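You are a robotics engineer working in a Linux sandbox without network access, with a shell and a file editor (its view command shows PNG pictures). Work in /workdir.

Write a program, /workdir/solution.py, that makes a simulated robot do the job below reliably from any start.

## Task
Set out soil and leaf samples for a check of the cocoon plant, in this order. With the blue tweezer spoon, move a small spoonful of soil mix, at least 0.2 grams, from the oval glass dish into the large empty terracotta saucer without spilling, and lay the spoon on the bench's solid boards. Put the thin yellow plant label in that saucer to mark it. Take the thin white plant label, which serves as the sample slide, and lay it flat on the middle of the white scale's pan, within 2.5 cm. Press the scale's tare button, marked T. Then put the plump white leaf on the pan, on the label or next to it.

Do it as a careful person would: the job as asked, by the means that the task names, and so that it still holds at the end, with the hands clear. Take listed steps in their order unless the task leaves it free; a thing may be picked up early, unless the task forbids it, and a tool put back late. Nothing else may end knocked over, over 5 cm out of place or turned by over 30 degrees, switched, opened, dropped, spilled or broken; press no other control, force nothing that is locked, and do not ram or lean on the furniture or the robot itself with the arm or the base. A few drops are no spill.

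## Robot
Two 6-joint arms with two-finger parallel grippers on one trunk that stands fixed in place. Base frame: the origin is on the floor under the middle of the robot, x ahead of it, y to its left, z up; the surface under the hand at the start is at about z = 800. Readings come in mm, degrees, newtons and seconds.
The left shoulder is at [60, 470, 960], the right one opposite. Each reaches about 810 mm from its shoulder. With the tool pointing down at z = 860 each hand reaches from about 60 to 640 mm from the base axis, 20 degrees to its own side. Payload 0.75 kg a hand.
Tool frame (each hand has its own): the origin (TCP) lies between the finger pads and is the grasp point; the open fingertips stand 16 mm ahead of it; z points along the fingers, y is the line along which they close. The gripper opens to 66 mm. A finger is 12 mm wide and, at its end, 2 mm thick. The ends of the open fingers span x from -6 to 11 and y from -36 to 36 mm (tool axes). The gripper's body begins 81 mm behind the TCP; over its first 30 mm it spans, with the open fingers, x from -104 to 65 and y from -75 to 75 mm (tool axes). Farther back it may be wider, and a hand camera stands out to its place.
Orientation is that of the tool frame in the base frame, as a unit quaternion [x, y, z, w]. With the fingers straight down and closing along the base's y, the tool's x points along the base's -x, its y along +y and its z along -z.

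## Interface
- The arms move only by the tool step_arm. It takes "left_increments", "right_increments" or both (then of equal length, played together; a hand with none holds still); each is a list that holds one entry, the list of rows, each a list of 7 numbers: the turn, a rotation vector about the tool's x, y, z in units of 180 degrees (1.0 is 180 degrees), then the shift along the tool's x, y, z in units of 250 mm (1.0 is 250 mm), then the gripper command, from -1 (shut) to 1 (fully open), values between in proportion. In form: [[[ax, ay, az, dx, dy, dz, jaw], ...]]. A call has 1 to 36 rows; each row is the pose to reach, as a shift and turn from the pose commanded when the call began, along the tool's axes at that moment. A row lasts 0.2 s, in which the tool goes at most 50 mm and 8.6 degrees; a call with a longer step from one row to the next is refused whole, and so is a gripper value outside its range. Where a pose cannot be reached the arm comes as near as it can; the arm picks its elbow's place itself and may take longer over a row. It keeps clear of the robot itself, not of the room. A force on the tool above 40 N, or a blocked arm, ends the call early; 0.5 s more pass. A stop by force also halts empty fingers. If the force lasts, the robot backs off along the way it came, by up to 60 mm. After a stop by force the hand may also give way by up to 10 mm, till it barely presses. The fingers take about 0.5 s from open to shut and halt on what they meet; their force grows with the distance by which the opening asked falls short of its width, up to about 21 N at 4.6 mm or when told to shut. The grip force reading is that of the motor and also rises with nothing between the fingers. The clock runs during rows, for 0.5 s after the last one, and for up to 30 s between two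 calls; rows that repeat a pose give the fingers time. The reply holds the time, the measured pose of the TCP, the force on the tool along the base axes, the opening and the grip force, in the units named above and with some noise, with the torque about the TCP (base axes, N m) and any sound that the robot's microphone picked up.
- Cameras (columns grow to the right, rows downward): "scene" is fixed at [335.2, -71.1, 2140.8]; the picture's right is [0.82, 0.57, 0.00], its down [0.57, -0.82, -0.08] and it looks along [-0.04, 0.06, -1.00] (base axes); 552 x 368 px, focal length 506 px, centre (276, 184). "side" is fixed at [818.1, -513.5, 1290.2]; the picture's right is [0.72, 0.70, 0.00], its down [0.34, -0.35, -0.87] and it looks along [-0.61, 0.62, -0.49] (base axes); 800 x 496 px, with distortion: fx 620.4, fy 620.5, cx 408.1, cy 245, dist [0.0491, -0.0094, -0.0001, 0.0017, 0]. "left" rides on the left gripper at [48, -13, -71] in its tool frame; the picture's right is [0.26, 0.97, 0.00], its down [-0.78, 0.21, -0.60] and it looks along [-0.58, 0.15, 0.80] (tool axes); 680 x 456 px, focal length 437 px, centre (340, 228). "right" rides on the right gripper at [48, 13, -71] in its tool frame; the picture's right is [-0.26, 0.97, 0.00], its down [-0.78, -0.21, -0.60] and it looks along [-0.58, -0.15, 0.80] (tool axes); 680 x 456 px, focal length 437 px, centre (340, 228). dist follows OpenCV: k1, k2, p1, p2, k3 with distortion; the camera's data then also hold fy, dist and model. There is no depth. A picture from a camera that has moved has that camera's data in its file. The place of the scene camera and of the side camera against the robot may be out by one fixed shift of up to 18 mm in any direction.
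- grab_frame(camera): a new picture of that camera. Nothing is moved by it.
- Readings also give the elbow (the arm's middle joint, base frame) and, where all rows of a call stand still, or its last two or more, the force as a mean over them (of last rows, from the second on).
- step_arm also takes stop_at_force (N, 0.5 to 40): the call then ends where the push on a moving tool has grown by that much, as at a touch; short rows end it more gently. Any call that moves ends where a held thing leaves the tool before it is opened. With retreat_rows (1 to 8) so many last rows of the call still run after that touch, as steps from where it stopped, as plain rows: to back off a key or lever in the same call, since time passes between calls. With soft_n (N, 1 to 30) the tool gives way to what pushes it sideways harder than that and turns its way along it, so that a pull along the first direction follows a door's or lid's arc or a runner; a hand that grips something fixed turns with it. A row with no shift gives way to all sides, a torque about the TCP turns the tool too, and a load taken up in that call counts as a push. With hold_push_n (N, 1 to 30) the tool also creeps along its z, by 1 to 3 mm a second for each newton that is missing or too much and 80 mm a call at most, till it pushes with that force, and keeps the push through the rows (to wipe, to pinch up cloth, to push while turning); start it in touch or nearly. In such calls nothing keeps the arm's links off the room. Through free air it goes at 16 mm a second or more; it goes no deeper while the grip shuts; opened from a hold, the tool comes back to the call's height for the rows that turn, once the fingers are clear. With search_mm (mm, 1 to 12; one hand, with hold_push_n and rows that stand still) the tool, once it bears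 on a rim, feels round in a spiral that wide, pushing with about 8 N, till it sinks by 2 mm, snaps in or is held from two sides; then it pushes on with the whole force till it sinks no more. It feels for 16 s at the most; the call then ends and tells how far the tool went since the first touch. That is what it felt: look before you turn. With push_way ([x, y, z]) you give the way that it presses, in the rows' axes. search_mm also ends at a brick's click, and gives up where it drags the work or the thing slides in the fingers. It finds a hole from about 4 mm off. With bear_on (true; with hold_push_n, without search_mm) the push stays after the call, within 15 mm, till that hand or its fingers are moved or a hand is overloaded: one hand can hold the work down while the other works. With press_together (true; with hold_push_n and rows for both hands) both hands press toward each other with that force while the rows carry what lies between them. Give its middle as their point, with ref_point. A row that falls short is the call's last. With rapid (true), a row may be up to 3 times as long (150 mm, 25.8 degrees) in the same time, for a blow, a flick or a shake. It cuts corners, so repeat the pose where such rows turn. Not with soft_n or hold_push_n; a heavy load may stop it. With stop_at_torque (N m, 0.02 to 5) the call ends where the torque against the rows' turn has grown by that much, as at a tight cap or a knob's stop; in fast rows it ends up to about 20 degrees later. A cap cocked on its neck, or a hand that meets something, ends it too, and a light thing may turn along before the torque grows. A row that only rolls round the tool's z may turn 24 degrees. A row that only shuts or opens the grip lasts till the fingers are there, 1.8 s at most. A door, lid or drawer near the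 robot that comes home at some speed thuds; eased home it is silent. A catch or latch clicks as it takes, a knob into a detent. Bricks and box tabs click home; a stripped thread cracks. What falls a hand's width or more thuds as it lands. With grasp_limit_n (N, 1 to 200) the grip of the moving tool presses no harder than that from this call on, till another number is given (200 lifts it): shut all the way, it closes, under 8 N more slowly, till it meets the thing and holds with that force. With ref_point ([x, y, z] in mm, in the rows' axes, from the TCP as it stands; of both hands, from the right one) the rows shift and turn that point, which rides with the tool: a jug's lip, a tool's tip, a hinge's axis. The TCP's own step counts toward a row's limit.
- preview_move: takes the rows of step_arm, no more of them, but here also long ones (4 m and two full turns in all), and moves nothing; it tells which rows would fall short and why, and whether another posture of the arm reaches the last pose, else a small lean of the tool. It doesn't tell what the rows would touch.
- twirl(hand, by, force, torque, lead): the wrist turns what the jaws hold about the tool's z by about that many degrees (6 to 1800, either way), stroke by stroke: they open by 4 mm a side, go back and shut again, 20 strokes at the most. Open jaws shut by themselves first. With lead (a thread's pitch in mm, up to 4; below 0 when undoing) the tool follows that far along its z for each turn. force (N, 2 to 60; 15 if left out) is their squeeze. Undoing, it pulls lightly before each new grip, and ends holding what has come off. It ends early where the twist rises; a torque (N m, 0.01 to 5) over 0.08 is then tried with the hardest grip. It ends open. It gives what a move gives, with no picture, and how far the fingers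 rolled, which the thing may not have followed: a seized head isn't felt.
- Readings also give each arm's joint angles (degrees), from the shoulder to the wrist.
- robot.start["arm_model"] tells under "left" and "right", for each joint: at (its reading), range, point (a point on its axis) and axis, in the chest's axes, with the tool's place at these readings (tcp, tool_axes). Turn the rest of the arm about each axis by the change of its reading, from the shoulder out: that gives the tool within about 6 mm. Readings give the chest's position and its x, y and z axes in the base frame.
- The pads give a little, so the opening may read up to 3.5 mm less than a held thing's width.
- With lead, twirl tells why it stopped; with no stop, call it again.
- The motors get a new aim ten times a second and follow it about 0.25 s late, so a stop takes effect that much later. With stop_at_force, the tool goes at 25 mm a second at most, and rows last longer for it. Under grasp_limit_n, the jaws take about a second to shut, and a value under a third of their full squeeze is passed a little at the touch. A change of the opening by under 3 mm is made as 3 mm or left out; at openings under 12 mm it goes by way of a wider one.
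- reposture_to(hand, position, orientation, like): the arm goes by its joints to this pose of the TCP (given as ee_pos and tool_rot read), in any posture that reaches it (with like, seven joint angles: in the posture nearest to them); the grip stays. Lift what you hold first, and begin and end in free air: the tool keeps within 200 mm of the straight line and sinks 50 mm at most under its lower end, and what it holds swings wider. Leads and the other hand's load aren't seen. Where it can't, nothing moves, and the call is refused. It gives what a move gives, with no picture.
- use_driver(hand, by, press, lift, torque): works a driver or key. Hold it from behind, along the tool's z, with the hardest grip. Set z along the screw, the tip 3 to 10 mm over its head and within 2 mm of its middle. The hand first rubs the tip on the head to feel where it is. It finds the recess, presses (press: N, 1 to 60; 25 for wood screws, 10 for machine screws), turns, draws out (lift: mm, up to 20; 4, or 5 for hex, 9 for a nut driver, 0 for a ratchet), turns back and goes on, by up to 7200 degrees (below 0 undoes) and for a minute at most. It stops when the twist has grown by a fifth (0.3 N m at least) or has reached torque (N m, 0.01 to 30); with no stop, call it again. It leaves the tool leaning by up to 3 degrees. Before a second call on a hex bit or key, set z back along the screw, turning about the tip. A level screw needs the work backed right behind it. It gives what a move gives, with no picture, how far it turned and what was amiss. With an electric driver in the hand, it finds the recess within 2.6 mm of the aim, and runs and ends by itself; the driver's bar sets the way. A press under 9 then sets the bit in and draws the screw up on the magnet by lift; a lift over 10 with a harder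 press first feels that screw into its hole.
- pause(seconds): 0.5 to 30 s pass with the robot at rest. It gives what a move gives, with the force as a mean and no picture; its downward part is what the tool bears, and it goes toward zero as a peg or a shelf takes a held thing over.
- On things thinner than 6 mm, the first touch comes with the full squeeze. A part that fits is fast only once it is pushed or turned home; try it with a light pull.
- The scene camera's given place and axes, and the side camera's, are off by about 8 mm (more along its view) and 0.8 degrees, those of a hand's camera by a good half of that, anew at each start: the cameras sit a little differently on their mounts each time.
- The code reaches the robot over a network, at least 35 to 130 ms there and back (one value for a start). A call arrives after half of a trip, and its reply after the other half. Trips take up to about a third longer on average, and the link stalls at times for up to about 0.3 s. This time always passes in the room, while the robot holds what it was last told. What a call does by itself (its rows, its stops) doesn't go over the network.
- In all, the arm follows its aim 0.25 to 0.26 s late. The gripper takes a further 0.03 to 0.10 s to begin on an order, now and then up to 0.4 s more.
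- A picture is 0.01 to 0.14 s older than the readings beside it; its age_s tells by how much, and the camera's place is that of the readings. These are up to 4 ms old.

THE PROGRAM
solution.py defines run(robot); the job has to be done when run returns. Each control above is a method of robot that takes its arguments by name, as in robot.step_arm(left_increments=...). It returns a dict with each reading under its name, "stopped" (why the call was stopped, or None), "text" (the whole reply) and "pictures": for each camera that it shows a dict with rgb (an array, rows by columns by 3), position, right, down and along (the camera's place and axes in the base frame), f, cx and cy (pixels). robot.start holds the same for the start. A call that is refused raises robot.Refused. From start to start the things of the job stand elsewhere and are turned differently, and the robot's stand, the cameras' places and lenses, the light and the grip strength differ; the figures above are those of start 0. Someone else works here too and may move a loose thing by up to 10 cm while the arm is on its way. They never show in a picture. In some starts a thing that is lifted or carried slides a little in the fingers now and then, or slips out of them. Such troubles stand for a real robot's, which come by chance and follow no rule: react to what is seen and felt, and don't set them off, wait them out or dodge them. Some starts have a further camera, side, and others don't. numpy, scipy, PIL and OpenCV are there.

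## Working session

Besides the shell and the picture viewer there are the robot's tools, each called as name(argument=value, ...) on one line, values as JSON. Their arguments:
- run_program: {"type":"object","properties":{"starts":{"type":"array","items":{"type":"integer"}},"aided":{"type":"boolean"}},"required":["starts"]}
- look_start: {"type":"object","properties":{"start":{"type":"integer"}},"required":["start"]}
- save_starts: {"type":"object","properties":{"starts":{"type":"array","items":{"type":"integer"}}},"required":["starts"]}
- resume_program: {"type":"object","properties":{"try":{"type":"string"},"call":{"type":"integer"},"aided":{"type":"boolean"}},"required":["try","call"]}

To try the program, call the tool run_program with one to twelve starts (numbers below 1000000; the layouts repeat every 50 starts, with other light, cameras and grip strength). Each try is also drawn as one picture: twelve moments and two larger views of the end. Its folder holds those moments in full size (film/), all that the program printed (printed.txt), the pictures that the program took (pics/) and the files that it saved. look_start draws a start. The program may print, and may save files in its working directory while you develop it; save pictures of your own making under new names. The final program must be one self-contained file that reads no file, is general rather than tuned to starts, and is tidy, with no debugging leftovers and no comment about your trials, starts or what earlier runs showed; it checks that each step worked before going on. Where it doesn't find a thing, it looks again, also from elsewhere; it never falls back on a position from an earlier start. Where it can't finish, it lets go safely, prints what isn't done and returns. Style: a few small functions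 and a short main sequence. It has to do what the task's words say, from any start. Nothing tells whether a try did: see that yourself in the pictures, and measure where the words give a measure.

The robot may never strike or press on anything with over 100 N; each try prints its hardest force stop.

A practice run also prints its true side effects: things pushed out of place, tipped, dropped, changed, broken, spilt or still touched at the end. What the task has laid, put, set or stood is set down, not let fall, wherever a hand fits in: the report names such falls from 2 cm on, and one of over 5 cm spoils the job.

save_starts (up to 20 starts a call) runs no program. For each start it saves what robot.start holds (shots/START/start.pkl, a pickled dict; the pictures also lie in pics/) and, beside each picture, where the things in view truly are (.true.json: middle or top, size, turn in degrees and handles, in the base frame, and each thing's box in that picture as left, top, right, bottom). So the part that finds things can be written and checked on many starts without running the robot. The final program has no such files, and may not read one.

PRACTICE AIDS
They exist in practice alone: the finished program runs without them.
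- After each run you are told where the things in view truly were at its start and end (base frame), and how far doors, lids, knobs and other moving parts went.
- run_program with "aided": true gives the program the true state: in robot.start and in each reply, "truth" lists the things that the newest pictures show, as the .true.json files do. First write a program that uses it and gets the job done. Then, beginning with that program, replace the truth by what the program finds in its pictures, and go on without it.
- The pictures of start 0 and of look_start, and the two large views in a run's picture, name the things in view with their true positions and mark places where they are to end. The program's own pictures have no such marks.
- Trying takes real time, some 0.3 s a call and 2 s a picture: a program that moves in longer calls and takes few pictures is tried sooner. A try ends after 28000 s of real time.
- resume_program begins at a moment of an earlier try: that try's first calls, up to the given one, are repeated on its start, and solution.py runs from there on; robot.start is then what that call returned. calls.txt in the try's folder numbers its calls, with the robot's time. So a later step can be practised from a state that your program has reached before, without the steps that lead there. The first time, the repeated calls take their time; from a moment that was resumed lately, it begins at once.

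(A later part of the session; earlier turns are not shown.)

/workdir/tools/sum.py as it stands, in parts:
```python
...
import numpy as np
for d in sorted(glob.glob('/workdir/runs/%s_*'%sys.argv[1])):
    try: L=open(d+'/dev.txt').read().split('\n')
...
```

run_program(starts=[5100,5151,5203,5255,5308,5359,5417,5470,5523,5579,5631,5694])

```text
start 5100: the program ran to its end; ended at 419 s after 205 calls; force stops 0; side effects: none; picture: runs/038_start5100/film.png
truly, at the start (base frame, mm): tweezer spoon middle [270.0, -167.0, 805.0], turned 85.0 degrees; oval glass dish middle [410.0, 45.0, 826.0], turned 0.0 degrees; pot saucer middle [430.0, -160.0, 810.0], turned -90.0 degrees; potting bench top [460.0, 0.0, 800.0], turned -90.0 degrees; plant label middle [570.0, -130.0, 861.0], turned 0.0 degrees; plant label middle [576.0, 220.0, 848.0], turned 0.0 degrees; kitchen scale pan top [408.0, 290.0, 818.0], turned -90.0 degrees; kitchen scale tare button middle [304.0, 235.0, 819.0], slid to -0.0 (shut 0.0, open 2.0); cocoon plant leaf middle [535.0, 279.0, 805.0], turned -129.0 degrees; sprung prong of the tweezer spoon middle [261.0, -194.0, 805.0], turned to -0.0 degrees (shut 0.0, open 15.0); little terracotta pot middle [570.0, -130.0, 830.0], turned -90.0 degrees; tool drawer middle [416.0, 0.0, 705.0], slid to 0.0 (shut 0.0, open 320.0); shrivelled leaf middle [543.0, -232.0, 803.0], turned -55.0 degrees; kitchen scale middle [390.0, 290.0, 809.0], turned -90.0 degrees; cream glazed pot middle [575.0, -385.0, 858.0], turned -90.0 degrees; little terracotta pot middle [620.0, 220.0, 830.0], turned -90.0 degrees
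truly, at the end (base frame, mm): tweezer spoon middle [270.0, -177.0, 805.0], turned 101.0 degrees; oval glass dish middle [410.0, 45.0, 826.0], turned 0.0 degrees; pot saucer middle [430.0, -160.0, 810.0], turned -90.0 degrees; potting bench top [460.0, 0.0, 800.0], turned -90.0 degrees; plant label middle [435.0, -169.0, 810.0], turned 43.0 degrees; plant label middle [408.0, 287.0, 818.0], turned 1.0 degrees; kitchen scale pan top [408.0, 290.0, 818.0], turned -90.0 degrees; kitchen scale tare button middle [304.0, 235.0, 819.0], slid to -0.0 (shut 0.0, open 2.0); cocoon plant leaf middle [411.0, 310.0, 823.0], turned 1.0 degrees; kitchen scale middle [390.0, 290.0, 809.0], turned -90.0 degrees; sprung prong of the tweezer spoon middle [269.0, -205.0, 805.0], turned to -0.0 degrees (shut 0.0, open 15.0); cream glazed pot middle [575.0, -385.0, 858.0], turned -90.0 degrees; shrivelled leaf middle [543.0, -232.0, 803.0], turned -55.0 degrees; pebble cup middle [575.0, -545.0, 838.0], turned -90.0 degrees; fertiliser saucer middle [625.0, 390.0, 809.0], turned -90.0 degrees; cloth drawer middle [417.0, -533.0, 705.0], slid to 0.0 (shut 0.0, open 320.0)
truly, parts that move: kitchen scale tare button slides from 0 (shut) to 2 (open) mm: -0 at the start, -0 to 2 on the way, -0 at the end; sprung prong of the tweezer spoon turns from 0 (shut) to 15 (open) degrees: -0 at the start, -0 to 0.1 on the way, -0 at the end; tool drawer slides from 0 (shut) to 320 (open) mm: 0 at the start, 0 to 0 on the way, 0 at the end; label drawer slides from 0 (shut) to 320 (open) mm: 0 at the start, 0 to 0 on the way, 0 at the end; cloth drawer slides from 0 (shut) to 320 (open) mm: 0 at the start, 0 to 0 on the way, 0 at the end
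All done.

start 5151: the program ran to its end; ended at 406 s after 201 calls; force stops 0; side effects: none; picture: runs/038_start5151/film.png
truly, at the start (base frame, mm): tweezer spoon middle [269.0, -293.0, 805.0], turned 88.0 degrees; oval glass dish middle [410.0, -5.0, 826.0], turned 0.0 degrees; pot saucer middle [418.0, -315.0, 810.0], turned -179.0 degrees; potting bench top [460.0, -50.0, 800.0], turned -90.0 degrees; plant label middle [570.0, -180.0, 861.0], turned 0.0 degrees; plant label middle [576.0, 170.0, 848.0], turned 0.0 degrees; kitchen scale pan top [408.0, 240.0, 818.0], turned -90.0 degrees; kitchen scale tare button middle [304.0, 185.0, 819.0], slid to -0.0 (shut 0.0, open 2.0); cocoon plant leaf middle [540.0, 227.0, 805.0], turned -112.0 degrees; sprung prong of the tweezer spoon middle [261.0, -321.0, 805.0], turned to -0.0 degrees (shut 0.0, open 15.0); kitchen scale middle [390.0, 240.0, 809.0], turned -90.0 degrees; little terracotta pot middle [570.0, -180.0, 830.0], turned -90.0 degrees; shrivelled leaf middle [543.0, -282.0, 803.0], turned -55.0 degrees; tool drawer middle [416.0, -50.0, 705.0], slid to 0.0 (shut 0.0, open 320.0); cream glazed pot middle [575.0, -435.0, 858.0], turned -90.0 degrees; little terracotta pot middle [620.0, 170.0, 830.0], turned -90.0 degrees
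truly, at the end (base frame, mm): tweezer spoon middle [270.0, -294.0, 805.0], turned 98.0 degrees; oval glass dish middle [410.0, -5.0, 826.0], turned 0.0 degrees; pot saucer middle [418.0, -315.0, 810.0], turned -179.0 degrees; potting bench top [460.0, -50.0, 800.0], turned -90.0 degrees; plant label middle [414.0, -322.0, 805.0], turned -15.0 degrees; plant label middle [411.0, 239.0, 818.0], turned 0.0 degrees; kitchen scale pan top [408.0, 240.0, 818.0], turned -90.0 degrees; kitchen scale tare button middle [304.0, 185.0, 819.0], slid to -0.0 (shut 0.0, open 2.0); cocoon plant leaf middle [408.0, 262.0, 823.0], turned 0.0 degrees; sprung prong of the tweezer spoon middle [268.0, -322.0, 805.0], turned to -0.0 degrees (shut 0.0, open 15.0); kitchen scale middle [390.0, 240.0, 809.0], turned -90.0 degrees; cream glazed pot middle [575.0, -435.0, 858.0], turned -90.0 degrees; lid middle [600.0, 505.0, 894.0], turned -90.0 degrees; shrivelled leaf middle [543.0, -282.0, 803.0], turned -55.0 degrees; fertiliser jar middle [600.0, 505.0, 849.0], turned -90.0 degrees; little terracotta pot middle [570.0, -180.0, 830.0], turned -90.0 degrees
truly, parts that move: kitchen scale tare button slides from 0 (shut) to 2 (open) mm: -0 at the start, -0 to 2 on the way, -0 at the end; sprung prong of the tweezer spoon turns from 0 (shut) to 15 (open) degrees: -0 at the start, -0 to -0 on the way, -0 at the end; tool drawer slides from 0 (shut) to 320 (open) mm: 0 at the start, 0 to 0 on the way, 0 at the end; label drawer slides from 0 (shut) to 320 (open) mm: 0 at the start, 0 to 0 on the way, 0 at the end
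All done.

start 5203: the program ran to its end; ended at 437 s after 230 calls; force stops 0; side effects: none; picture: runs/038_start5203/film.png
truly, at the start (base frame, mm): tweezer spoon middle [270.0, -219.0, 805.0], turned 47.0 degrees; oval glass dish middle [378.0, 11.0, 826.0], turned -176.0 degrees; pot saucer middle [426.0, -204.0, 810.0], turned 95.0 degrees; potting bench top [460.0, -50.0, 800.0], turned -90.0 degrees; plant label middle [570.0, -180.0, 861.0], turned 0.0 degrees; plant label middle [576.0, 170.0, 848.0], turned 0.0 degrees; kitchen scale pan top [408.0, 240.0, 818.0], turned -90.0 degrees; kitchen scale tare button middle [304.0, 185.0, 819.0], slid to -0.0 (shut 0.0, open 2.0); cocoon plant leaf middle [512.0, 361.0, 805.0], turned -173.0 degrees; sprung prong of the tweezer spoon middle [246.0, -234.0, 805.0], turned to -0.0 degrees (shut 0.0, open 15.0); kitchen scale middle [390.0, 240.0, 809.0], turned -90.0 degrees; little terracotta pot middle [570.0, -180.0, 830.0], turned -90.0 degrees; shrivelled leaf middle [543.0, -282.0, 803.0], turned -55.0 degrees; little terracotta pot middle [620.0, 170.0, 830.0], turned -90.0 degrees; cream glazed pot middle [575.0, -435.0, 858.0], turned -90.0 degrees
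truly, at the end (base frame, mm): tweezer spoon middle [284.0, -305.0, 805.0], turned 98.0 degrees; oval glass dish middle [378.0, 11.0, 826.0], turned -176.0 degrees; pot saucer middle [426.0, -204.0, 810.0], turned 95.0 degrees; potting bench top [460.0, -50.0, 800.0], turned -90.0 degrees; plant label middle [426.0, -212.0, 805.0], turned 3.0 degrees; plant label middle [410.0, 240.0, 818.0], turned 2.0 degrees; kitchen scale pan top [408.0, 240.0, 818.0], turned -90.0 degrees; kitchen scale tare button middle [304.0, 185.0, 819.0], slid to -0.0 (shut 0.0, open 2.0); cocoon plant leaf middle [407.0, 258.0, 823.0], turned -177.0 degrees; sprung prong of the tweezer spoon middle [281.0, -334.0, 805.0], turned to -0.0 degrees (shut 0.0, open 15.0); kitchen scale middle [390.0, 240.0, 809.0], turned -90.0 degrees; cream glazed pot middle [575.0, -435.0, 858.0], turned -90.0 degrees; lid middle [600.0, 505.0, 894.0], turned -90.0 degrees; shrivelled leaf middle [543.0, -282.0, 803.0], turned -55.0 degrees; fertiliser jar middle [600.0, 505.0, 849.0], turned -90.0 degrees; little terracotta pot middle [570.0, -180.0, 830.0], turned -90.0 degrees
truly, parts that move: kitchen scale tare button slides from 0 (shut) to 2 (open) mm: -0 at the start, -0 to 2 on the way, -0 at the end; sprung prong of the tweezer spoon turns from 0 (shut) to 15 (open) degrees: -0 at the start, -0 to -0 on the way, -0 at the end; tool drawer slides from 0 (shut) to 320 (open) mm: 0 at the start, 0 to 0 on the way, 0 at the end
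All done.

start 5255: the program ran to its end; ended at 452 s after 228 calls; force stops 0; side effects: none; picture: runs/038_start5255/film.png
truly, at the start (base frame, mm): tweezer spoon middle [275.0, -238.0, 805.0], turned 162.0 degrees; oval glass dish middle [410.0, -5.0, 826.0], turned 0.0 degrees; pot saucer middle [430.0, -210.0, 810.0], turned -90.0 degrees; potting bench top [460.0, -50.0, 800.0], turned -90.0 degrees; plant label middle [570.0, -180.0, 861.0], turned 0.0 degrees; plant label middle [576.0, 170.0, 848.0], turned 0.0 degrees; kitchen scale pan top [408.0, 240.0, 818.0], turned -90.0 degrees; kitchen scale tare button middle [304.0, 185.0, 819.0], slid to -0.0 (shut 0.0, open 2.0); cocoon plant leaf middle [608.0, 242.0, 805.0], turned 6.0 degrees; kitchen scale middle [390.0, 240.0, 809.0], turned -90.0 degrees; sprung prong of the tweezer spoon middle [300.0, -253.0, 805.0], turned to -0.0 degrees (shut 0.0, open 15.0); little terracotta pot middle [570.0, -180.0, 830.0], turned -90.0 degrees; little terracotta pot middle [620.0, 170.0, 830.0], turned -90.0 degrees; tool drawer middle [416.0, -50.0, 705.0], slid to 0.0 (shut 0.0, open 320.0); shrivelled leaf middle [543.0, -282.0, 803.0], turned -55.0 degrees; fertiliser saucer middle [625.0, 340.0, 809.0], turned -90.0 degrees
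truly, at the end (base frame, mm): tweezer spoon middle [273.0, -245.0, 805.0], turned 100.0 degrees; oval glass dish middle [410.0, -5.0, 826.0], turned 0.0 degrees; pot saucer middle [430.0, -210.0, 810.0], turned -90.0 degrees; potting bench top [460.0, -50.0, 800.0], turned -90.0 degrees; plant label middle [430.0, -220.0, 805.0], turned 5.0 degrees; plant label middle [410.0, 239.0, 818.0], turned 3.0 degrees; kitchen scale pan top [408.0, 240.0, 818.0], turned -90.0 degrees; kitchen scale tare button middle [304.0, 185.0, 819.0], slid to -0.0 (shut 0.0, open 2.0); cocoon plant leaf middle [409.0, 218.0, 823.0], turned 3.0 degrees; sprung prong of the tweezer spoon middle [271.0, -273.0, 805.0], turned to -0.0 degrees (shut 0.0, open 15.0); kitchen scale middle [390.0, 240.0, 809.0], turned -90.0 degrees; cream glazed pot middle [575.0, -435.0, 858.0], turned -90.0 degrees; lid middle [600.0, 505.0, 894.0], turned -90.0 degrees; shrivelled leaf middle [543.0, -282.0, 803.0], turned -55.0 degrees; fertiliser jar middle [600.0, 505.0, 849.0], turned -90.0 degrees; label drawer middle [417.0, 488.0, 705.0], slid to 0.0 (shut 0.0, open 320.0)
truly, parts that move: kitchen scale tare button slides from 0 (shut) to 2 (open) mm: -0 at the start, -0 to 2 on the way, -0 at the end; sprung prong of the tweezer spoon turns from 0 (shut) to 15 (open) degrees: -0 at the start, -0 to -0 on the way, -0 at the end; tool drawer slides from 0 (shut) to 320 (open) mm: 0 at the start, 0 to 0 on the way, 0 at the end; cloth drawer slides from 0 (shut) to 320 (open) mm: 0 at the start, 0 to 0 on the way, 0 at the end; label drawer slides from 0 (shut) to 320 (open) mm: 0 at the start, 0 to 0 on the way, 0 at the end
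All done.

start 5308: the program ran to its end; ended at 458 s after 227 calls; force stops 0; side effects: none; picture: runs/038_start5308/film.png
truly, at the start (base frame, mm): tweezer spoon middle [275.0, -222.0, 805.0], turned 51.0 degrees; oval glass dish middle [393.0, -30.0, 826.0], turned -1.0 degrees; pot saucer middle [421.0, -283.0, 810.0], turned -91.0 degrees; potting bench top [460.0, -100.0, 800.0], turned -90.0 degrees; plant label middle [570.0, -230.0, 861.0], turned 0.0 degrees; plant label middle [576.0, 120.0, 848.0], turned 0.0 degrees; kitchen scale pan top [408.0, 190.0, 818.0], turned -90.0 degrees; kitchen scale tare button middle [304.0, 135.0, 819.0], slid to -0.0 (shut 0.0, open 2.0); cocoon plant leaf middle [523.0, 143.0, 805.0], turned 83.0 degrees; sprung prong of the tweezer spoon middle [252.0, -239.0, 805.0], turned to -0.0 degrees (shut 0.0, open 15.0); kitchen scale middle [390.0, 190.0, 809.0], turned -90.0 degrees; little terracotta pot middle [570.0, -230.0, 830.0], turned -90.0 degrees; tool drawer middle [416.0, -100.0, 705.0], slid to 0.0 (shut 0.0, open 320.0); shrivelled leaf middle [543.0, -332.0, 803.0], turned -55.0 degrees; little terracotta pot middle [620.0, 120.0, 830.0], turned -90.0 degrees
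truly, at the end (base frame, mm): tweezer spoon middle [279.0, -221.0, 805.0], turned 99.0 degrees; oval glass dish middle [393.0, -30.0, 826.0], turned -1.0 degrees; pot saucer middle [421.0, -283.0, 810.0], turned -91.0 degrees; potting bench top [460.0, -100.0, 800.0], turned -90.0 degrees; plant label middle [417.0, -287.0, 805.0], turned -15.0 degrees; plant label middle [409.0, 189.0, 818.0], turned 1.0 degrees; kitchen scale pan top [408.0, 190.0, 818.0], turned -90.0 degrees; kitchen scale tare button middle [304.0, 135.0, 819.0], slid to -0.0 (shut 0.0, open 2.0); cocoon plant leaf middle [405.0, 210.0, 823.0], turned -178.0 degrees; sprung prong of the tweezer spoon middle [277.0, -250.0, 805.0], turned to -0.0 degrees (shut 0.0, open 15.0); kitchen scale middle [390.0, 190.0, 809.0], turned -90.0 degrees; lid middle [600.0, 455.0, 894.0], turned -90.0 degrees; shrivelled leaf middle [543.0, -332.0, 803.0], turned -55.0 degrees; cream glazed pot middle [575.0, -485.0, 858.0], turned -90.0 degrees; fertiliser jar middle [600.0, 455.0, 849.0], turned -90.0 degrees; label drawer middle [417.0, 438.0, 705.0], slid to 0.0 (shut 0.0, open 320.0)
truly, parts that move: kitchen scale tare button slides from 0 (shut) to 2 (open) mm: -0 at the start, -0 to 2 on the way, -0 at the end; sprung prong of the tweezer spoon turns from 0 (shut) to 15 (open) degrees: -0 at the start, -0 to -0 on the way, -0 at the end; tool drawer slides from 0 (shut) to 320 (open) mm: 0 at the start, 0 to 0 on the way, 0 at the end; label drawer slides from 0 (shut) to 320 (open) mm: 0 at the start, 0 to 0 on the way, 0 at the end; cloth drawer slides from 0 (shut) to 320 (open) mm: 0 at the start, 0 to 0 on the way, 0 at the end
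All done.

start 5359: the program ran to its end; ended at 409 s after 216 calls; force stops 0; side effects: none; picture: runs/038_start5359/film.png
truly, at the start (base frame, mm): tweezer spoon middle [314.0, -265.0, 805.0], turned 67.0 degrees; oval glass dish middle [410.0, -5.0, 826.0], turned 0.0 degrees; pot saucer middle [430.0, -210.0, 810.0], turned -90.0 degrees; potting bench top [460.0, -50.0, 800.0], turned -90.0 degrees; plant label middle [570.0, -180.0, 861.0], turned 0.0 degrees; plant label middle [576.0, 170.0, 848.0], turned 0.0 degrees; kitchen scale pan top [408.0, 240.0, 818.0], turned -90.0 degrees; kitchen scale tare button middle [304.0, 185.0, 819.0], slid to -0.0 (shut 0.0, open 2.0); cocoon plant leaf middle [585.0, 240.0, 805.0], turned 4.0 degrees; kitchen scale middle [390.0, 240.0, 809.0], turned -90.0 degrees; sprung prong of the tweezer spoon middle [297.0, -288.0, 805.0], turned to -0.0 degrees (shut 0.0, open 15.0); little terracotta pot middle [620.0, 170.0, 830.0], turned -90.0 degrees; tool drawer middle [416.0, -50.0, 705.0], slid to 0.0 (shut 0.0, open 320.0); little terracotta pot middle [570.0, -180.0, 830.0], turned -90.0 degrees; fertiliser saucer middle [625.0, 340.0, 809.0], turned -90.0 degrees; shrivelled leaf middle [543.0, -282.0, 803.0], turned -55.0 degrees
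truly, at the end (base frame, mm): tweezer spoon middle [317.0, -265.0, 805.0], turned 99.0 degrees; oval glass dish middle [410.0, -5.0, 826.0], turned 0.0 degrees; pot saucer middle [430.0, -210.0, 810.0], turned -90.0 degrees; potting bench top [460.0, -50.0, 800.0], turned -90.0 degrees; plant label middle [428.0, -218.0, 805.0], turned -2.0 degrees; plant label middle [408.0, 240.0, 818.0], turned 1.0 degrees; kitchen scale pan top [408.0, 240.0, 818.0], turned -90.0 degrees; kitchen scale tare button middle [304.0, 185.0, 819.0], slid to -0.0 (shut 0.0, open 2.0); cocoon plant leaf middle [410.0, 259.0, 823.0], turned 1.0 degrees; sprung prong of the tweezer spoon middle [314.0, -293.0, 805.0], turned to -0.0 degrees (shut 0.0, open 15.0); kitchen scale middle [390.0, 240.0, 809.0], turned -90.0 degrees; cream glazed pot middle [575.0, -435.0, 858.0], turned -90.0 degrees; lid middle [600.0, 505.0, 894.0], turned -90.0 degrees; shrivelled leaf middle [543.0, -282.0, 803.0], turned -55.0 degrees; fertiliser jar middle [600.0, 505.0, 849.0], turned -90.0 degrees; label drawer middle [417.0, 488.0, 705.0], slid to 0.0 (shut 0.0, open 320.0)
truly, parts that move: kitchen scale tare button slides from 0 (shut) to 2 (open) mm: -0 at the start, -0 to 2 on the way, -0 at the end; sprung prong of the tweezer spoon turns from 0 (shut) to 15 (open) degrees: -0 at the start, -0 to 0.7 on the way, -0 at the end; tool drawer slides from 0 (shut) to 320 (open) mm: 0 at the start, 0 to 0 on the way, 0 at the end; label drawer slides from 0 (shut) to 320 (open) mm: 0 at the start, 0 to 0 on the way, 0 at the end
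All done.

start 5417: the program ran to its end; ended at 426 s after 219 calls; force stops 0; side effects: none; picture: runs/038_start5417/film.png
truly, at the start (base frame, mm): tweezer spoon middle [335.0, -304.0, 805.0], turned 88.0 degrees; oval glass dish middle [460.0, -5.0, 826.0], turned 0.0 degrees; pot saucer middle [480.0, -210.0, 810.0], turned -90.0 degrees; potting bench top [510.0, -50.0, 800.0], turned -90.0 degrees; plant label middle [620.0, -180.0, 861.0], turned 0.0 degrees; plant label middle [626.0, 170.0, 848.0], turned 0.0 degrees; kitchen scale pan top [458.0, 240.0, 818.0], turned -90.0 degrees; kitchen scale tare button middle [354.0, 185.0, 819.0], slid to -0.0 (shut 0.0, open 2.0); cocoon plant leaf middle [685.0, 250.0, 805.0], turned 6.0 degrees; sprung prong of the tweezer spoon middle [327.0, -332.0, 805.0], turned to -0.0 degrees (shut 0.0, open 15.0); little terracotta pot middle [620.0, -180.0, 830.0], turned -90.0 degrees; kitchen scale middle [440.0, 240.0, 809.0], turned -90.0 degrees; shrivelled leaf middle [593.0, -282.0, 803.0], turned -55.0 degrees
truly, at the end (base frame, mm): tweezer spoon middle [338.0, -303.0, 805.0], turned 100.0 degrees; oval glass dish middle [460.0, -5.0, 826.0], turned 0.0 degrees; pot saucer middle [481.0, -207.0, 810.0], turned -91.0 degrees; potting bench top [510.0, -50.0, 800.0], turned -90.0 degrees; plant label middle [474.0, -220.0, 809.0], turned -15.0 degrees; plant label middle [458.0, 237.0, 818.0], turned 2.0 degrees; kitchen scale pan top [458.0, 240.0, 818.0], turned -90.0 degrees; kitchen scale tare button middle [354.0, 185.0, 819.0], slid to -0.0 (shut 0.0, open 2.0); cocoon plant leaf middle [457.0, 224.0, 824.0], turned 30.0 degrees; sprung prong of the tweezer spoon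 middle [336.0, -332.0, 805.0], turned to -0.0 degrees (shut 0.0, open 15.0); kitchen scale middle [440.0, 240.0, 809.0], turned -90.0 degrees; cream glazed pot middle [625.0, -435.0, 858.0], turned -90.0 degrees; lid middle [650.0, 505.0, 894.0], turned -90.0 degrees; shrivelled leaf middle [593.0, -282.0, 803.0], turned -55.0 degrees; fertiliser jar middle [650.0, 505.0, 849.0], turned -90.0 degrees
truly, parts that move: kitchen scale tare button slides from 0 (shut) to 2 (open) mm: -0 at the start, -0 to 1.6 on the way, -0 at the end; sprung prong of the tweezer spoon turns from 0 (shut) to 15 (open) degrees: -0 at the start, -0 to -0 on the way, -0 at the end; label drawer slides from 0 (shut) to 320 (open) mm: 0 at the start, 0 to 0 on the way, 0 at the end; tool drawer slides from 0 (shut) to 320 (open) mm: 0 at the start, 0 to 0 on the way, 0 at the end; dial turns from 0 (shut) to 355 (open) degrees: 0 at the start, 0 to 0 on the way, 0 at the end
All done.

start 5470: the program ran to its end; ended at 401 s after 191 calls; force stops 0; side effects: none; picture: runs/038_start5470/film.png
truly, at the start (base frame, mm): tweezer spoon middle [310.0, -334.0, 805.0], turned 101.0 degrees; oval glass dish middle [410.0, -5.0, 826.0], turned 0.0 degrees; pot saucer middle [432.0, -266.0, 810.0], turned 100.0 degrees; potting bench top [460.0, -50.0, 800.0], turned -90.0 degrees; plant label middle [570.0, -180.0, 861.0], turned 0.0 degrees; plant label middle [576.0, 170.0, 848.0], turned 0.0 degrees; kitchen scale pan top [408.0, 240.0, 818.0], turned -90.0 degrees; kitchen scale tare button middle [304.0, 185.0, 819.0], slid to -0.0 (shut 0.0, open 2.0); cocoon plant leaf middle [531.0, 309.0, 805.0], turned 88.0 degrees; kitchen scale middle [390.0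, 240.0, 809.0], turned -90.0 degrees; little terracotta pot middle [620.0, 170.0, 830.0], turned -90.0 degrees; little terracotta pot middle [570.0, -180.0, 830.0], turned -90.0 degrees; sprung prong of the tweezer spoon middle [309.0, -362.0, 805.0], turned to -0.0 degrees (shut 0.0, open 15.0); shrivelled leaf middle [543.0, -282.0, 803.0], turned -55.0 degrees; fertiliser saucer middle [625.0, 340.0, 809.0], turned -90.0 degrees; lid middle [600.0, 505.0, 894.0], turned -90.0 degrees
truly, at the end (base frame, mm): tweezer spoon middle [311.0, -336.0, 805.0], turned 99.0 degrees; oval glass dish middle [410.0, -5.0, 826.0], turned 0.0 degrees; pot saucer middle [432.0, -266.0, 810.0], turned 100.0 degrees; potting bench top [460.0, -50.0, 800.0], turned -90.0 degrees; plant label middle [429.0, -280.0, 809.0], turned 6.0 degrees; plant label middle [410.0, 241.0, 818.0], turned 1.0 degrees; kitchen scale pan top [408.0, 240.0, 818.0], turned -90.0 degrees; kitchen scale tare button middle [304.0, 185.0, 819.0], slid to -0.0 (shut 0.0, open 2.0); cocoon plant leaf middle [404.0, 260.0, 823.0], turned 180.0 degrees; sprung prong of the tweezer spoon middle [309.0, -365.0, 805.0], turned to -0.0 degrees (shut 0.0, open 15.0); kitchen scale middle [390.0, 240.0, 809.0], turned -90.0 degrees; cream glazed pot middle [575.0, -435.0, 858.0], turned -90.0 degrees; lid middle [600.0, 505.0, 894.0], turned -90.0 degrees; shrivelled leaf middle [543.0, -282.0, 803.0], turned -55.0 degrees; fertiliser jar middle [600.0, 505.0, 849.0], turned -90.0 degrees; little terracotta pot middle [570.0, -180.0, 830.0], turned -90.0 degrees
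truly, parts that move: kitchen scale tare button slides from 0 (shut) to 2 (open) mm: -0 at the start, -0 to 2 on the way, -0 at the end; sprung prong of the tweezer spoon turns from 0 (shut) to 15 (open) degrees: -0 at the start, -0 to -0 on the way, -0 at the end; tool drawer slides from 0 (shut) to 320 (open) mm: 0 at the start, 0 to 0 on the way, 0 at the end
All done.

start 5523: the program ran to its end; ended at 454 s after 244 calls; force stops 0; side effects: none; picture: runs/038_start5523/film.png
truly, at the start (base frame, mm): tweezer spoon middle [320.0, -257.0, 805.0], turned 117.0 degrees; oval glass dish middle [460.0, -55.0, 826.0], turned 0.0 degrees; pot saucer middle [488.0, -298.0, 810.0], turned 96.0 degrees; potting bench top [510.0, -100.0, 800.0], turned -90.0 degrees; plant label middle [620.0, -230.0, 861.0], turned 0.0 degrees; plant label middle [626.0, 120.0, 848.0], turned 0.0 degrees; kitchen scale pan top [458.0, 190.0, 818.0], turned -90.0 degrees; kitchen scale tare button middle [354.0, 135.0, 819.0], slid to -0.0 (shut 0.0, open 2.0); cocoon plant leaf middle [592.0, 292.0, 805.0], turned 88.0 degrees; kitchen scale middle [440.0, 190.0, 809.0], turned -90.0 degrees; sprung prong of the tweezer spoon middle [327.0, -284.0, 805.0], turned to -0.0 degrees (shut 0.0, open 15.0); little terracotta pot middle [620.0, -230.0, 830.0], turned -90.0 degrees; shrivelled leaf middle [593.0, -332.0, 803.0], turned -55.0 degrees; tool drawer middle [466.0, -100.0, 705.0], slid to 0.0 (shut 0.0, open 320.0); little terracotta pot middle [670.0, 120.0, 830.0], turned -90.0 degrees; fertiliser saucer middle [675.0, 290.0, 809.0], turned -90.0 degrees
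truly, at the end (base frame, mm): tweezer spoon middle [318.0, -257.0, 805.0], turned 100.0 degrees; oval glass dish middle [460.0, -55.0, 826.0], turned 0.0 degrees; pot saucer middle [488.0, -298.0, 810.0], turned 96.0 degrees; potting bench top [510.0, -100.0, 800.0], turned -90.0 degrees; plant label middle [486.0, -301.0, 805.0], turned -2.0 degrees; plant label middle [457.0, 190.0, 818.0], turned 29.0 degrees; kitchen scale pan top [458.0, 190.0, 818.0], turned -90.0 degrees; kitchen scale tare button middle [354.0, 135.0, 819.0], slid to -0.0 (shut 0.0, open 2.0); cocoon plant leaf middle [446.0, 206.0, 823.0], turned -149.0 degrees; sprung prong of the tweezer spoon middle [317.0, -286.0, 805.0], turned to -0.0 degrees (shut 0.0, open 15.0); kitchen scale middle [440.0, 190.0, 809.0], turned -90.0 degrees; lid middle [650.0, 455.0, 894.0], turned -90.0 degrees; label drawer middle [467.0, 438.0, 705.0], slid to 0.0 (shut 0.0, open 320.0); shrivelled leaf middle [593.0, -332.0, 803.0], turned -55.0 degrees; cream glazed pot middle [625.0, -485.0, 858.0], turned -90.0 degrees; fertiliser jar middle [650.0, 455.0, 849.0], turned -90.0 degrees
truly, parts that move: kitchen scale tare button slides from 0 (shut) to 2 (open) mm: -0 at the start, -0 to 1.6 on the way, -0 at the end; sprung prong of the tweezer spoon turns from 0 (shut) to 15 (open) degrees: -0 at the start, -0 to -0 on the way, -0 at the end; tool drawer slides from 0 (shut) to 320 (open) mm: 0 at the start, 0 to 0 on the way, 0 at the end; label drawer slides from 0 (shut) to 320 (open) mm: 0 at the start, 0 to 0 on the way, 0 at the end
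Trouble: the left arm was stopped: stopped in row 4 (left hand): the held thing left the tool; the commanded pose is now the measured one
All done.

start 5579: the program ran to its end; ended at 392 s after 195 calls; force stops 0; side effects: none; picture: runs/038_start5579/film.png
truly, at the start (base frame, mm): tweezer spoon middle [293.0, -315.0, 805.0], turned 130.0 degrees; oval glass dish middle [410.0, -55.0, 826.0], turned 0.0 degrees; pot saucer middle [430.0, -260.0, 810.0], turned -90.0 degrees; potting bench top [460.0, -100.0, 800.0], turned -90.0 degrees; plant label middle [570.0, -230.0, 861.0], turned 0.0 degrees; plant label middle [576.0, 120.0, 848.0], turned 0.0 degrees; kitchen scale pan top [408.0, 190.0, 818.0], turned -90.0 degrees; kitchen scale tare button middle [304.0, 135.0, 819.0], slid to -0.0 (shut 0.0, open 2.0); cocoon plant leaf middle [484.0, 300.0, 805.0], turned -171.0 degrees; kitchen scale middle [390.0, 190.0, 809.0], turned -90.0 degrees; sprung prong of the tweezer spoon middle [306.0, -341.0, 805.0], turned to -0.0 degrees (shut 0.0, open 15.0); little terracotta pot middle [620.0, 120.0, 830.0], turned -90.0 degrees; little terracotta pot middle [570.0, -230.0, 830.0], turned -90.0 degrees; shrivelled leaf middle [543.0, -332.0, 803.0], turned -55.0 degrees; fertiliser saucer middle [625.0, 290.0, 809.0], turned -90.0 degrees; lid middle [600.0, 455.0, 894.0], turned -90.0 degrees
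truly, at the end (base frame, mm): tweezer spoon middle [293.0, -315.0, 805.0], turned 99.0 degrees; oval glass dish middle [410.0, -55.0, 826.0], turned 0.0 degrees; pot saucer middle [430.0, -260.0, 810.0], turned -90.0 degrees; potting bench top [460.0, -100.0, 800.0], turned -90.0 degrees; plant label middle [429.0, -269.0, 805.0], turned 0.0 degrees; plant label middle [408.0, 191.0, 818.0], turned 1.0 degrees; kitchen scale pan top [408.0, 190.0, 818.0], turned -90.0 degrees; kitchen scale tare button middle [304.0, 135.0, 819.0], slid to -0.0 (shut 0.0, open 2.0); cocoon plant leaf middle [407.0, 212.0, 823.0], turned 178.0 degrees; sprung prong of the tweezer spoon middle [290.0, -344.0, 805.0], turned to -0.0 degrees (shut 0.0, open 15.0); kitchen scale middle [390.0, 190.0, 809.0], turned -90.0 degrees; lid middle [600.0, 455.0, 894.0], turned -90.0 degrees; shrivelled leaf middle [543.0, -332.0, 803.0], turned -55.0 degrees; cream glazed pot middle [575.0, -485.0, 858.0], turned -90.0 degrees; fertiliser jar middle [600.0, 455.0, 849.0], turned -90.0 degrees; little terracotta pot middle [570.0, -230.0, 830.0], turned -90.0 degrees
truly, parts that move: kitchen scale tare button slides from 0 (shut) to 2 (open) mm: -0 at the start, -0 to 2 on the way, -0 at the end; sprung prong of the tweezer spoon turns from 0 (shut) to 15 (open) degrees: -0 at the start, -0 to -0 on the way, -0 at the end; tool drawer slides from 0 (shut) to 320 (open) mm: 0 at the start, 0 to 0 on the way, 0 at the end
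All done.

start 5631: the program ran to its end; ended at 416 s after 209 calls; force stops 0; side effects: none; picture: runs/038_start5631/film.png
truly, at the start (base frame, mm): tweezer spoon middle [311.0, -220.0, 805.0], turned 70.0 degrees; oval glass dish middle [479.0, -10.0, 826.0], turned -1.0 degrees; pot saucer middle [444.0, -236.0, 810.0], turned -89.0 degrees; potting bench top [460.0, -50.0, 800.0], turned -90.0 degrees; plant label middle [570.0, -180.0, 861.0], turned 0.0 degrees; plant label middle [576.0, 170.0, 848.0], turned 0.0 degrees; kitchen scale pan top [408.0, 240.0, 818.0], turned -90.0 degrees; kitchen scale tare button middle [304.0, 185.0, 819.0], slid to -0.0 (shut 0.0, open 2.0); cocoon plant leaf middle [527.0, 227.0, 805.0], turned 120.0 degrees; kitchen scale middle [390.0, 240.0, 809.0], turned -90.0 degrees; sprung prong of the tweezer spoon middle [295.0, -244.0, 805.0], turned to -0.0 degrees (shut 0.0, open 15.0); little terracotta pot middle [570.0, -180.0, 830.0], turned -90.0 degrees; tool drawer middle [416.0, -50.0, 705.0], slid to 0.0 (shut 0.0, open 320.0); shrivelled leaf middle [543.0, -282.0, 803.0], turned -55.0 degrees; little terracotta pot middle [620.0, 170.0, 830.0], turned -90.0 degrees; fertiliser saucer middle [625.0, 340.0, 809.0], turned -90.0 degrees
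truly, at the end (base frame, mm): tweezer spoon middle [313.0, -223.0, 805.0], turned 99.0 degrees; oval glass dish middle [479.0, -10.0, 826.0], turned -1.0 degrees; pot saucer middle [444.0, -236.0, 810.0], turned -89.0 degrees; potting bench top [460.0, -50.0, 800.0], turned -90.0 degrees; plant label middle [443.0, -242.0, 805.0], turned 2.0 degrees; plant label middle [408.0, 236.0, 818.0], turned 0.0 degrees; kitchen scale pan top [408.0, 240.0, 818.0], turned -90.0 degrees; kitchen scale tare button middle [304.0, 185.0, 819.0], slid to -0.0 (shut 0.0, open 2.0); cocoon plant leaf middle [405.0, 260.0, 823.0], turned -179.0 degrees; sprung prong of the tweezer spoon middle [311.0, -251.0, 805.0], turned to -0.0 degrees (shut 0.0, open 15.0); kitchen scale middle [390.0, 240.0, 809.0], turned -90.0 degrees; cream glazed pot middle [575.0, -435.0, 858.0], turned -90.0 degrees; shrivelled leaf middle [543.0, -282.0, 803.0], turned -55.0 degrees; label drawer middle [417.0, 488.0, 705.0], slid to 0.0 (shut 0.0, open 320.0); little terracotta pot middle [570.0, -180.0, 830.0], turned -90.0 degrees; fertiliser saucer middle [625.0, 340.0, 809.0], turned -90.0 degrees
truly, parts that move: kitchen scale tare button slides from 0 (shut) to 2 (open) mm: -0 at the start, -0 to 1.9 on the way, -0 at the end; sprung prong of the tweezer spoon turns from 0 (shut) to 15 (open) degrees: -0 at the start, -0 to -0 on the way, -0 at the end; tool drawer slides from 0 (shut) to 320 (open) mm: 0 at the start, 0 to 0 on the way, 0 at the end; cloth drawer slides from 0 (shut) to 320 (open) mm: 0 at the start, 0 to 0 on the way, 0 at the end; label drawer slides from 0 (shut) to 320 (open) mm: 0 at the start, 0 to 0 on the way, 0 at the end
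All done.

start 5694: the program ran to its end; ended at 614 s after 292 calls; force stops 0; side effects: none; picture: runs/038_start5694/film.png
truly, at the start (base frame, mm): tweezer spoon middle [295.0, -295.0, 805.0], turned 82.0 degrees; oval glass dish middle [410.0, -5.0, 826.0], turned 0.0 degrees; pot saucer middle [430.0, -210.0, 810.0], turned -90.0 degrees; potting bench top [460.0, -50.0, 800.0], turned -90.0 degrees; plant label middle [570.0, -180.0, 861.0], turned 0.0 degrees; plant label middle [576.0, 170.0, 848.0], turned 0.0 degrees; kitchen scale pan top [408.0, 240.0, 818.0], turned -90.0 degrees; kitchen scale tare button middle [304.0, 185.0, 819.0], slid to -0.0 (shut 0.0, open 2.0); cocoon plant leaf middle [616.0, 253.0, 805.0], turned -21.0 degrees; kitchen scale middle [390.0, 240.0, 809.0], turned -90.0 degrees; sprung prong of the tweezer spoon middle [285.0, -322.0, 805.0], turned to -0.0 degrees (shut 0.0, open 15.0); little terracotta pot middle [570.0, -180.0, 830.0], turned -90.0 degrees; shrivelled leaf middle [543.0, -282.0, 803.0], turned -55.0 degrees; little terracotta pot middle [620.0, 170.0, 830.0], turned -90.0 degrees; cream glazed pot middle [575.0, -435.0, 858.0], turned -90.0 degrees; fertiliser saucer middle [625.0, 340.0, 809.0], turned -90.0 degrees
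truly, at the end (base frame, mm): tweezer spoon middle [295.0, -298.0, 805.0], turned 99.0 degrees; oval glass dish middle [410.0, -5.0, 826.0], turned 0.0 degrees; pot saucer middle [430.0, -210.0, 810.0], turned -90.0 degrees; potting bench top [460.0, -50.0, 800.0], turned -90.0 degrees; plant label middle [429.0, -218.0, 805.0], turned -1.0 degrees; plant label middle [409.0, 240.0, 818.0], turned 1.0 degrees; kitchen scale pan top [408.0, 240.0, 818.0], turned -90.0 degrees; kitchen scale tare button middle [304.0, 185.0, 819.0], slid to -0.0 (shut 0.0, open 2.0); cocoon plant leaf middle [408.0, 262.0, 823.0], turned 4.0 degrees; sprung prong of the tweezer spoon middle [293.0, -327.0, 805.0], turned to -0.0 degrees (shut 0.0, open 15.0); kitchen scale middle [390.0, 240.0, 809.0], turned -90.0 degrees; cream glazed pot middle [575.0, -435.0, 858.0], turned -90.0 degrees; lid middle [600.0, 505.0, 894.0], turned -90.0 degrees; shrivelled leaf middle [543.0, -282.0, 803.0], turned -55.0 degrees; fertiliser jar middle [600.0, 505.0, 849.0], turned -90.0 degrees; little terracotta pot middle [570.0, -180.0, 830.0], turned -90.0 degrees
truly, parts that move: kitchen scale tare button slides from 0 (shut) to 2 (open) mm: -0 at the start, -0 to 2 on the way, -0 at the end; sprung prong of the tweezer spoon turns from 0 (shut) to 15 (open) degrees: -0 at the start, -0 to -0 on the way, -0 at the end; tool drawer slides from 0 (shut) to 320 (open) mm: 0 at the start, 0 to 0 on the way, 0 at the end
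All done.
```

```bash
cd /workdir && cat > tools/ends.py <<'E'
# python3 tools/ends.py 038 -> view/ends_r.png (saucers), view/ends_l.png (pans)
import sys,glob,cv2,numpy as np
runs=sorted(glob.glob('/workdir/runs/%s_*'%sys.argv[1]))
for side,box in(('right',(215,15,465,265)),('left',(140,0,540,300))):
    ims=[]
    for d in runs:
        im=cv2.imread(sorted(glob.glob(d+'/pics/*_%s.png'%side))[-1])[box[1]:box[3],box[0]:box[2]].copy()
        im=cv2.resize(im,(330,int(330*im.shape[0]/im.shape[1])),interpolation=cv2.INTER_CUBIC)
        cv2.putText(im,d.split('start')[1],(4,20),0,.7,(255,0,0),2); ims.append(im)
    while len(ims)%4: ims.append(0*ims[0])
    cv2.imwrite('/workdir/view/ends_%s.png'%side[0],np.vstack([np.hstack(ims[i:i+4]) for i in range(0,len(ims),4)]))
E
python3 tools/ends.py 038; ls runs/038_start5694/pics | grep png | tr '\n' ' '; grep -n -i -E "left the tool|thud|click" runs/038_start5523/calls.txt | cut -c1-200; sed -n 1,3p runs/038_start5523/calls.txt | cut -c1-200
```

```text
000_left.png 000_right.png 000_scene.png 000_side.png 006_right.png 009_right.png 011_right.png 014_right.png 017_right.png 019_right.png 022_right.png 024_right.png 027_right.png 030_right.png 033_right.png 035_right.png 038_right.png 045_right.png 059_right.png 065_right.png 082_right.png 084_right.png 087_right.png 091_right.png 095_right.png 104_right.png 120_right.png 124_right.png 127_right.png 131_right.png 137_right.png 153_right.png 156_right.png 159_right.png 163_right.png 173_right.png 187_right.png 190_right.png 194_right.png 196_right.png 198_right.png 201_right.png 209_right.png 216_right.png 219_left.png 222_left.png 224_left.png 226_left.png 228_left.png 230_left.png 232_left.png 235_left.png 237_left.png 240_left.png 243_left.png 245_left.png 248_left.png 250_left.png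 253_left.png 260_left.png 271_left.png 274_left.png 277_left.png 279_left.png 281_left.png 285_left.png 293_left.png 295_left.png 298_left.png 300_left.png 304_left.png 316_left.png 327_left.png 329_left.png 332_left.png 1 0.8 s reposture_to
2 5.0 s step_arm
3 5.8 s reposture_to
```

View /workdir/view/ends_r.png

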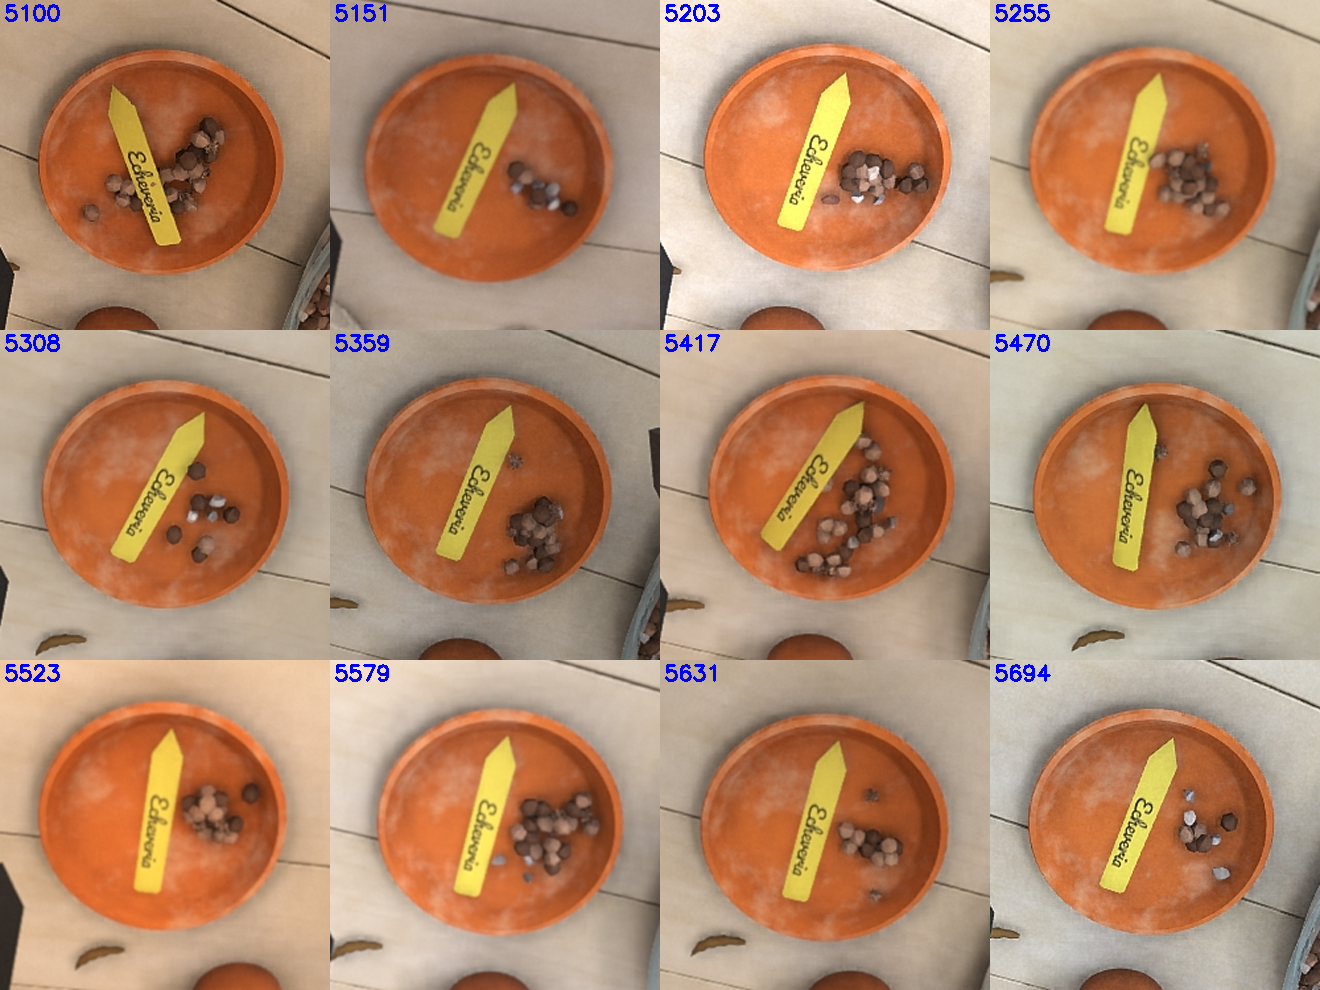

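View /workdir/view/ends_l.png

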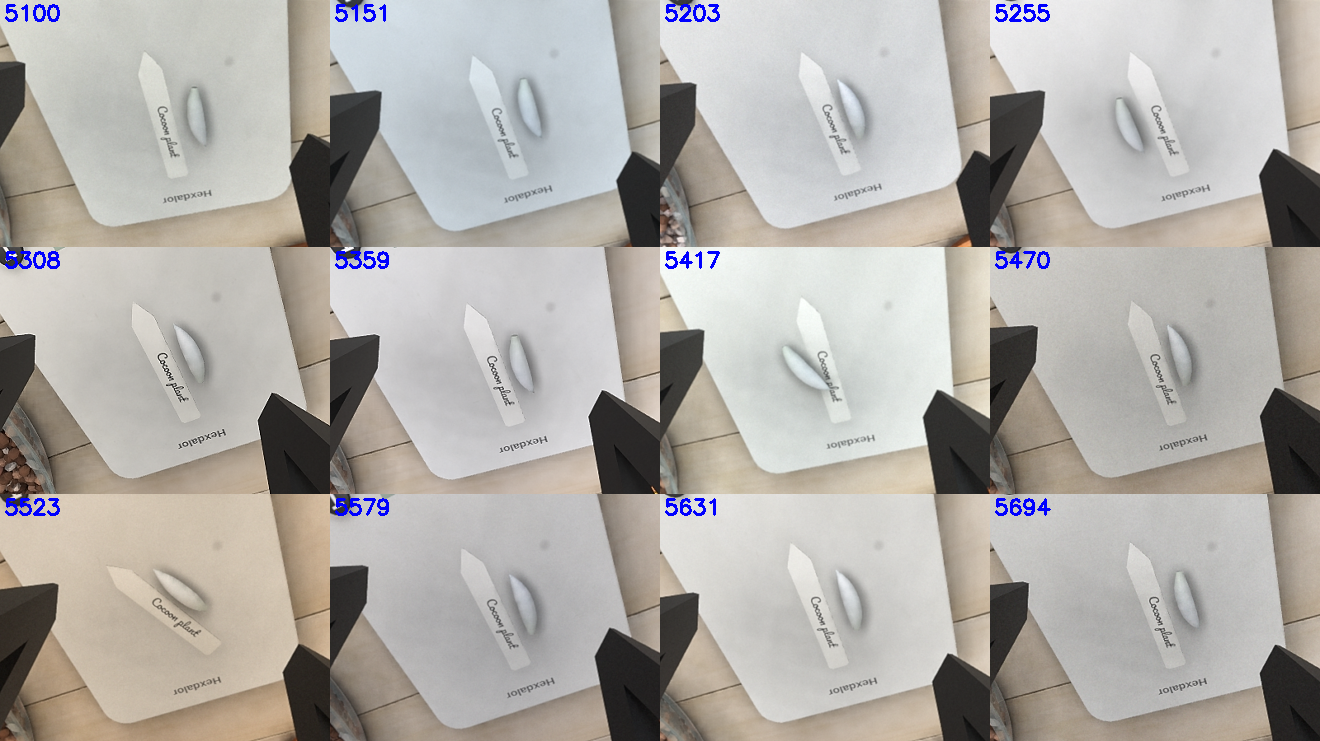

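```bash
cd /workdir && python3 - <<'E'
import cv2,numpy as np,glob
d='runs/038_start5694/pics/'
n=['059','065','082','095','104','120','127','131','137','156','163','173']
import os
ims=[]
for k in n:
    im=cv2.resize(cv2.imread(d+k+'_right.png'),(453,304)); cv2.putText(im,k,(4,20),0,.7,(255,0,0),2); ims.append(im)
cv2.imwrite('view/a.png',np.vstack([np.hstack(ims[i:i+3]) for i in range(0,12,3)]))
f=sorted(glob.glob('runs/038_start5523/pics/*_left.png'))[-12:-3]
ims=[]
for k in f:
    im=cv2.resize(cv2.imread(k),(453,304)); cv2.putText(im,k[-12:-9],(4,20),0,.7,(255,0,0),2); ims.append(im)
cv2.imwrite('view/b.png',np.vstack([np.hstack(ims[i:i+3]) for i in range(0,9,3)]))
E
```

```text
(no output)
```

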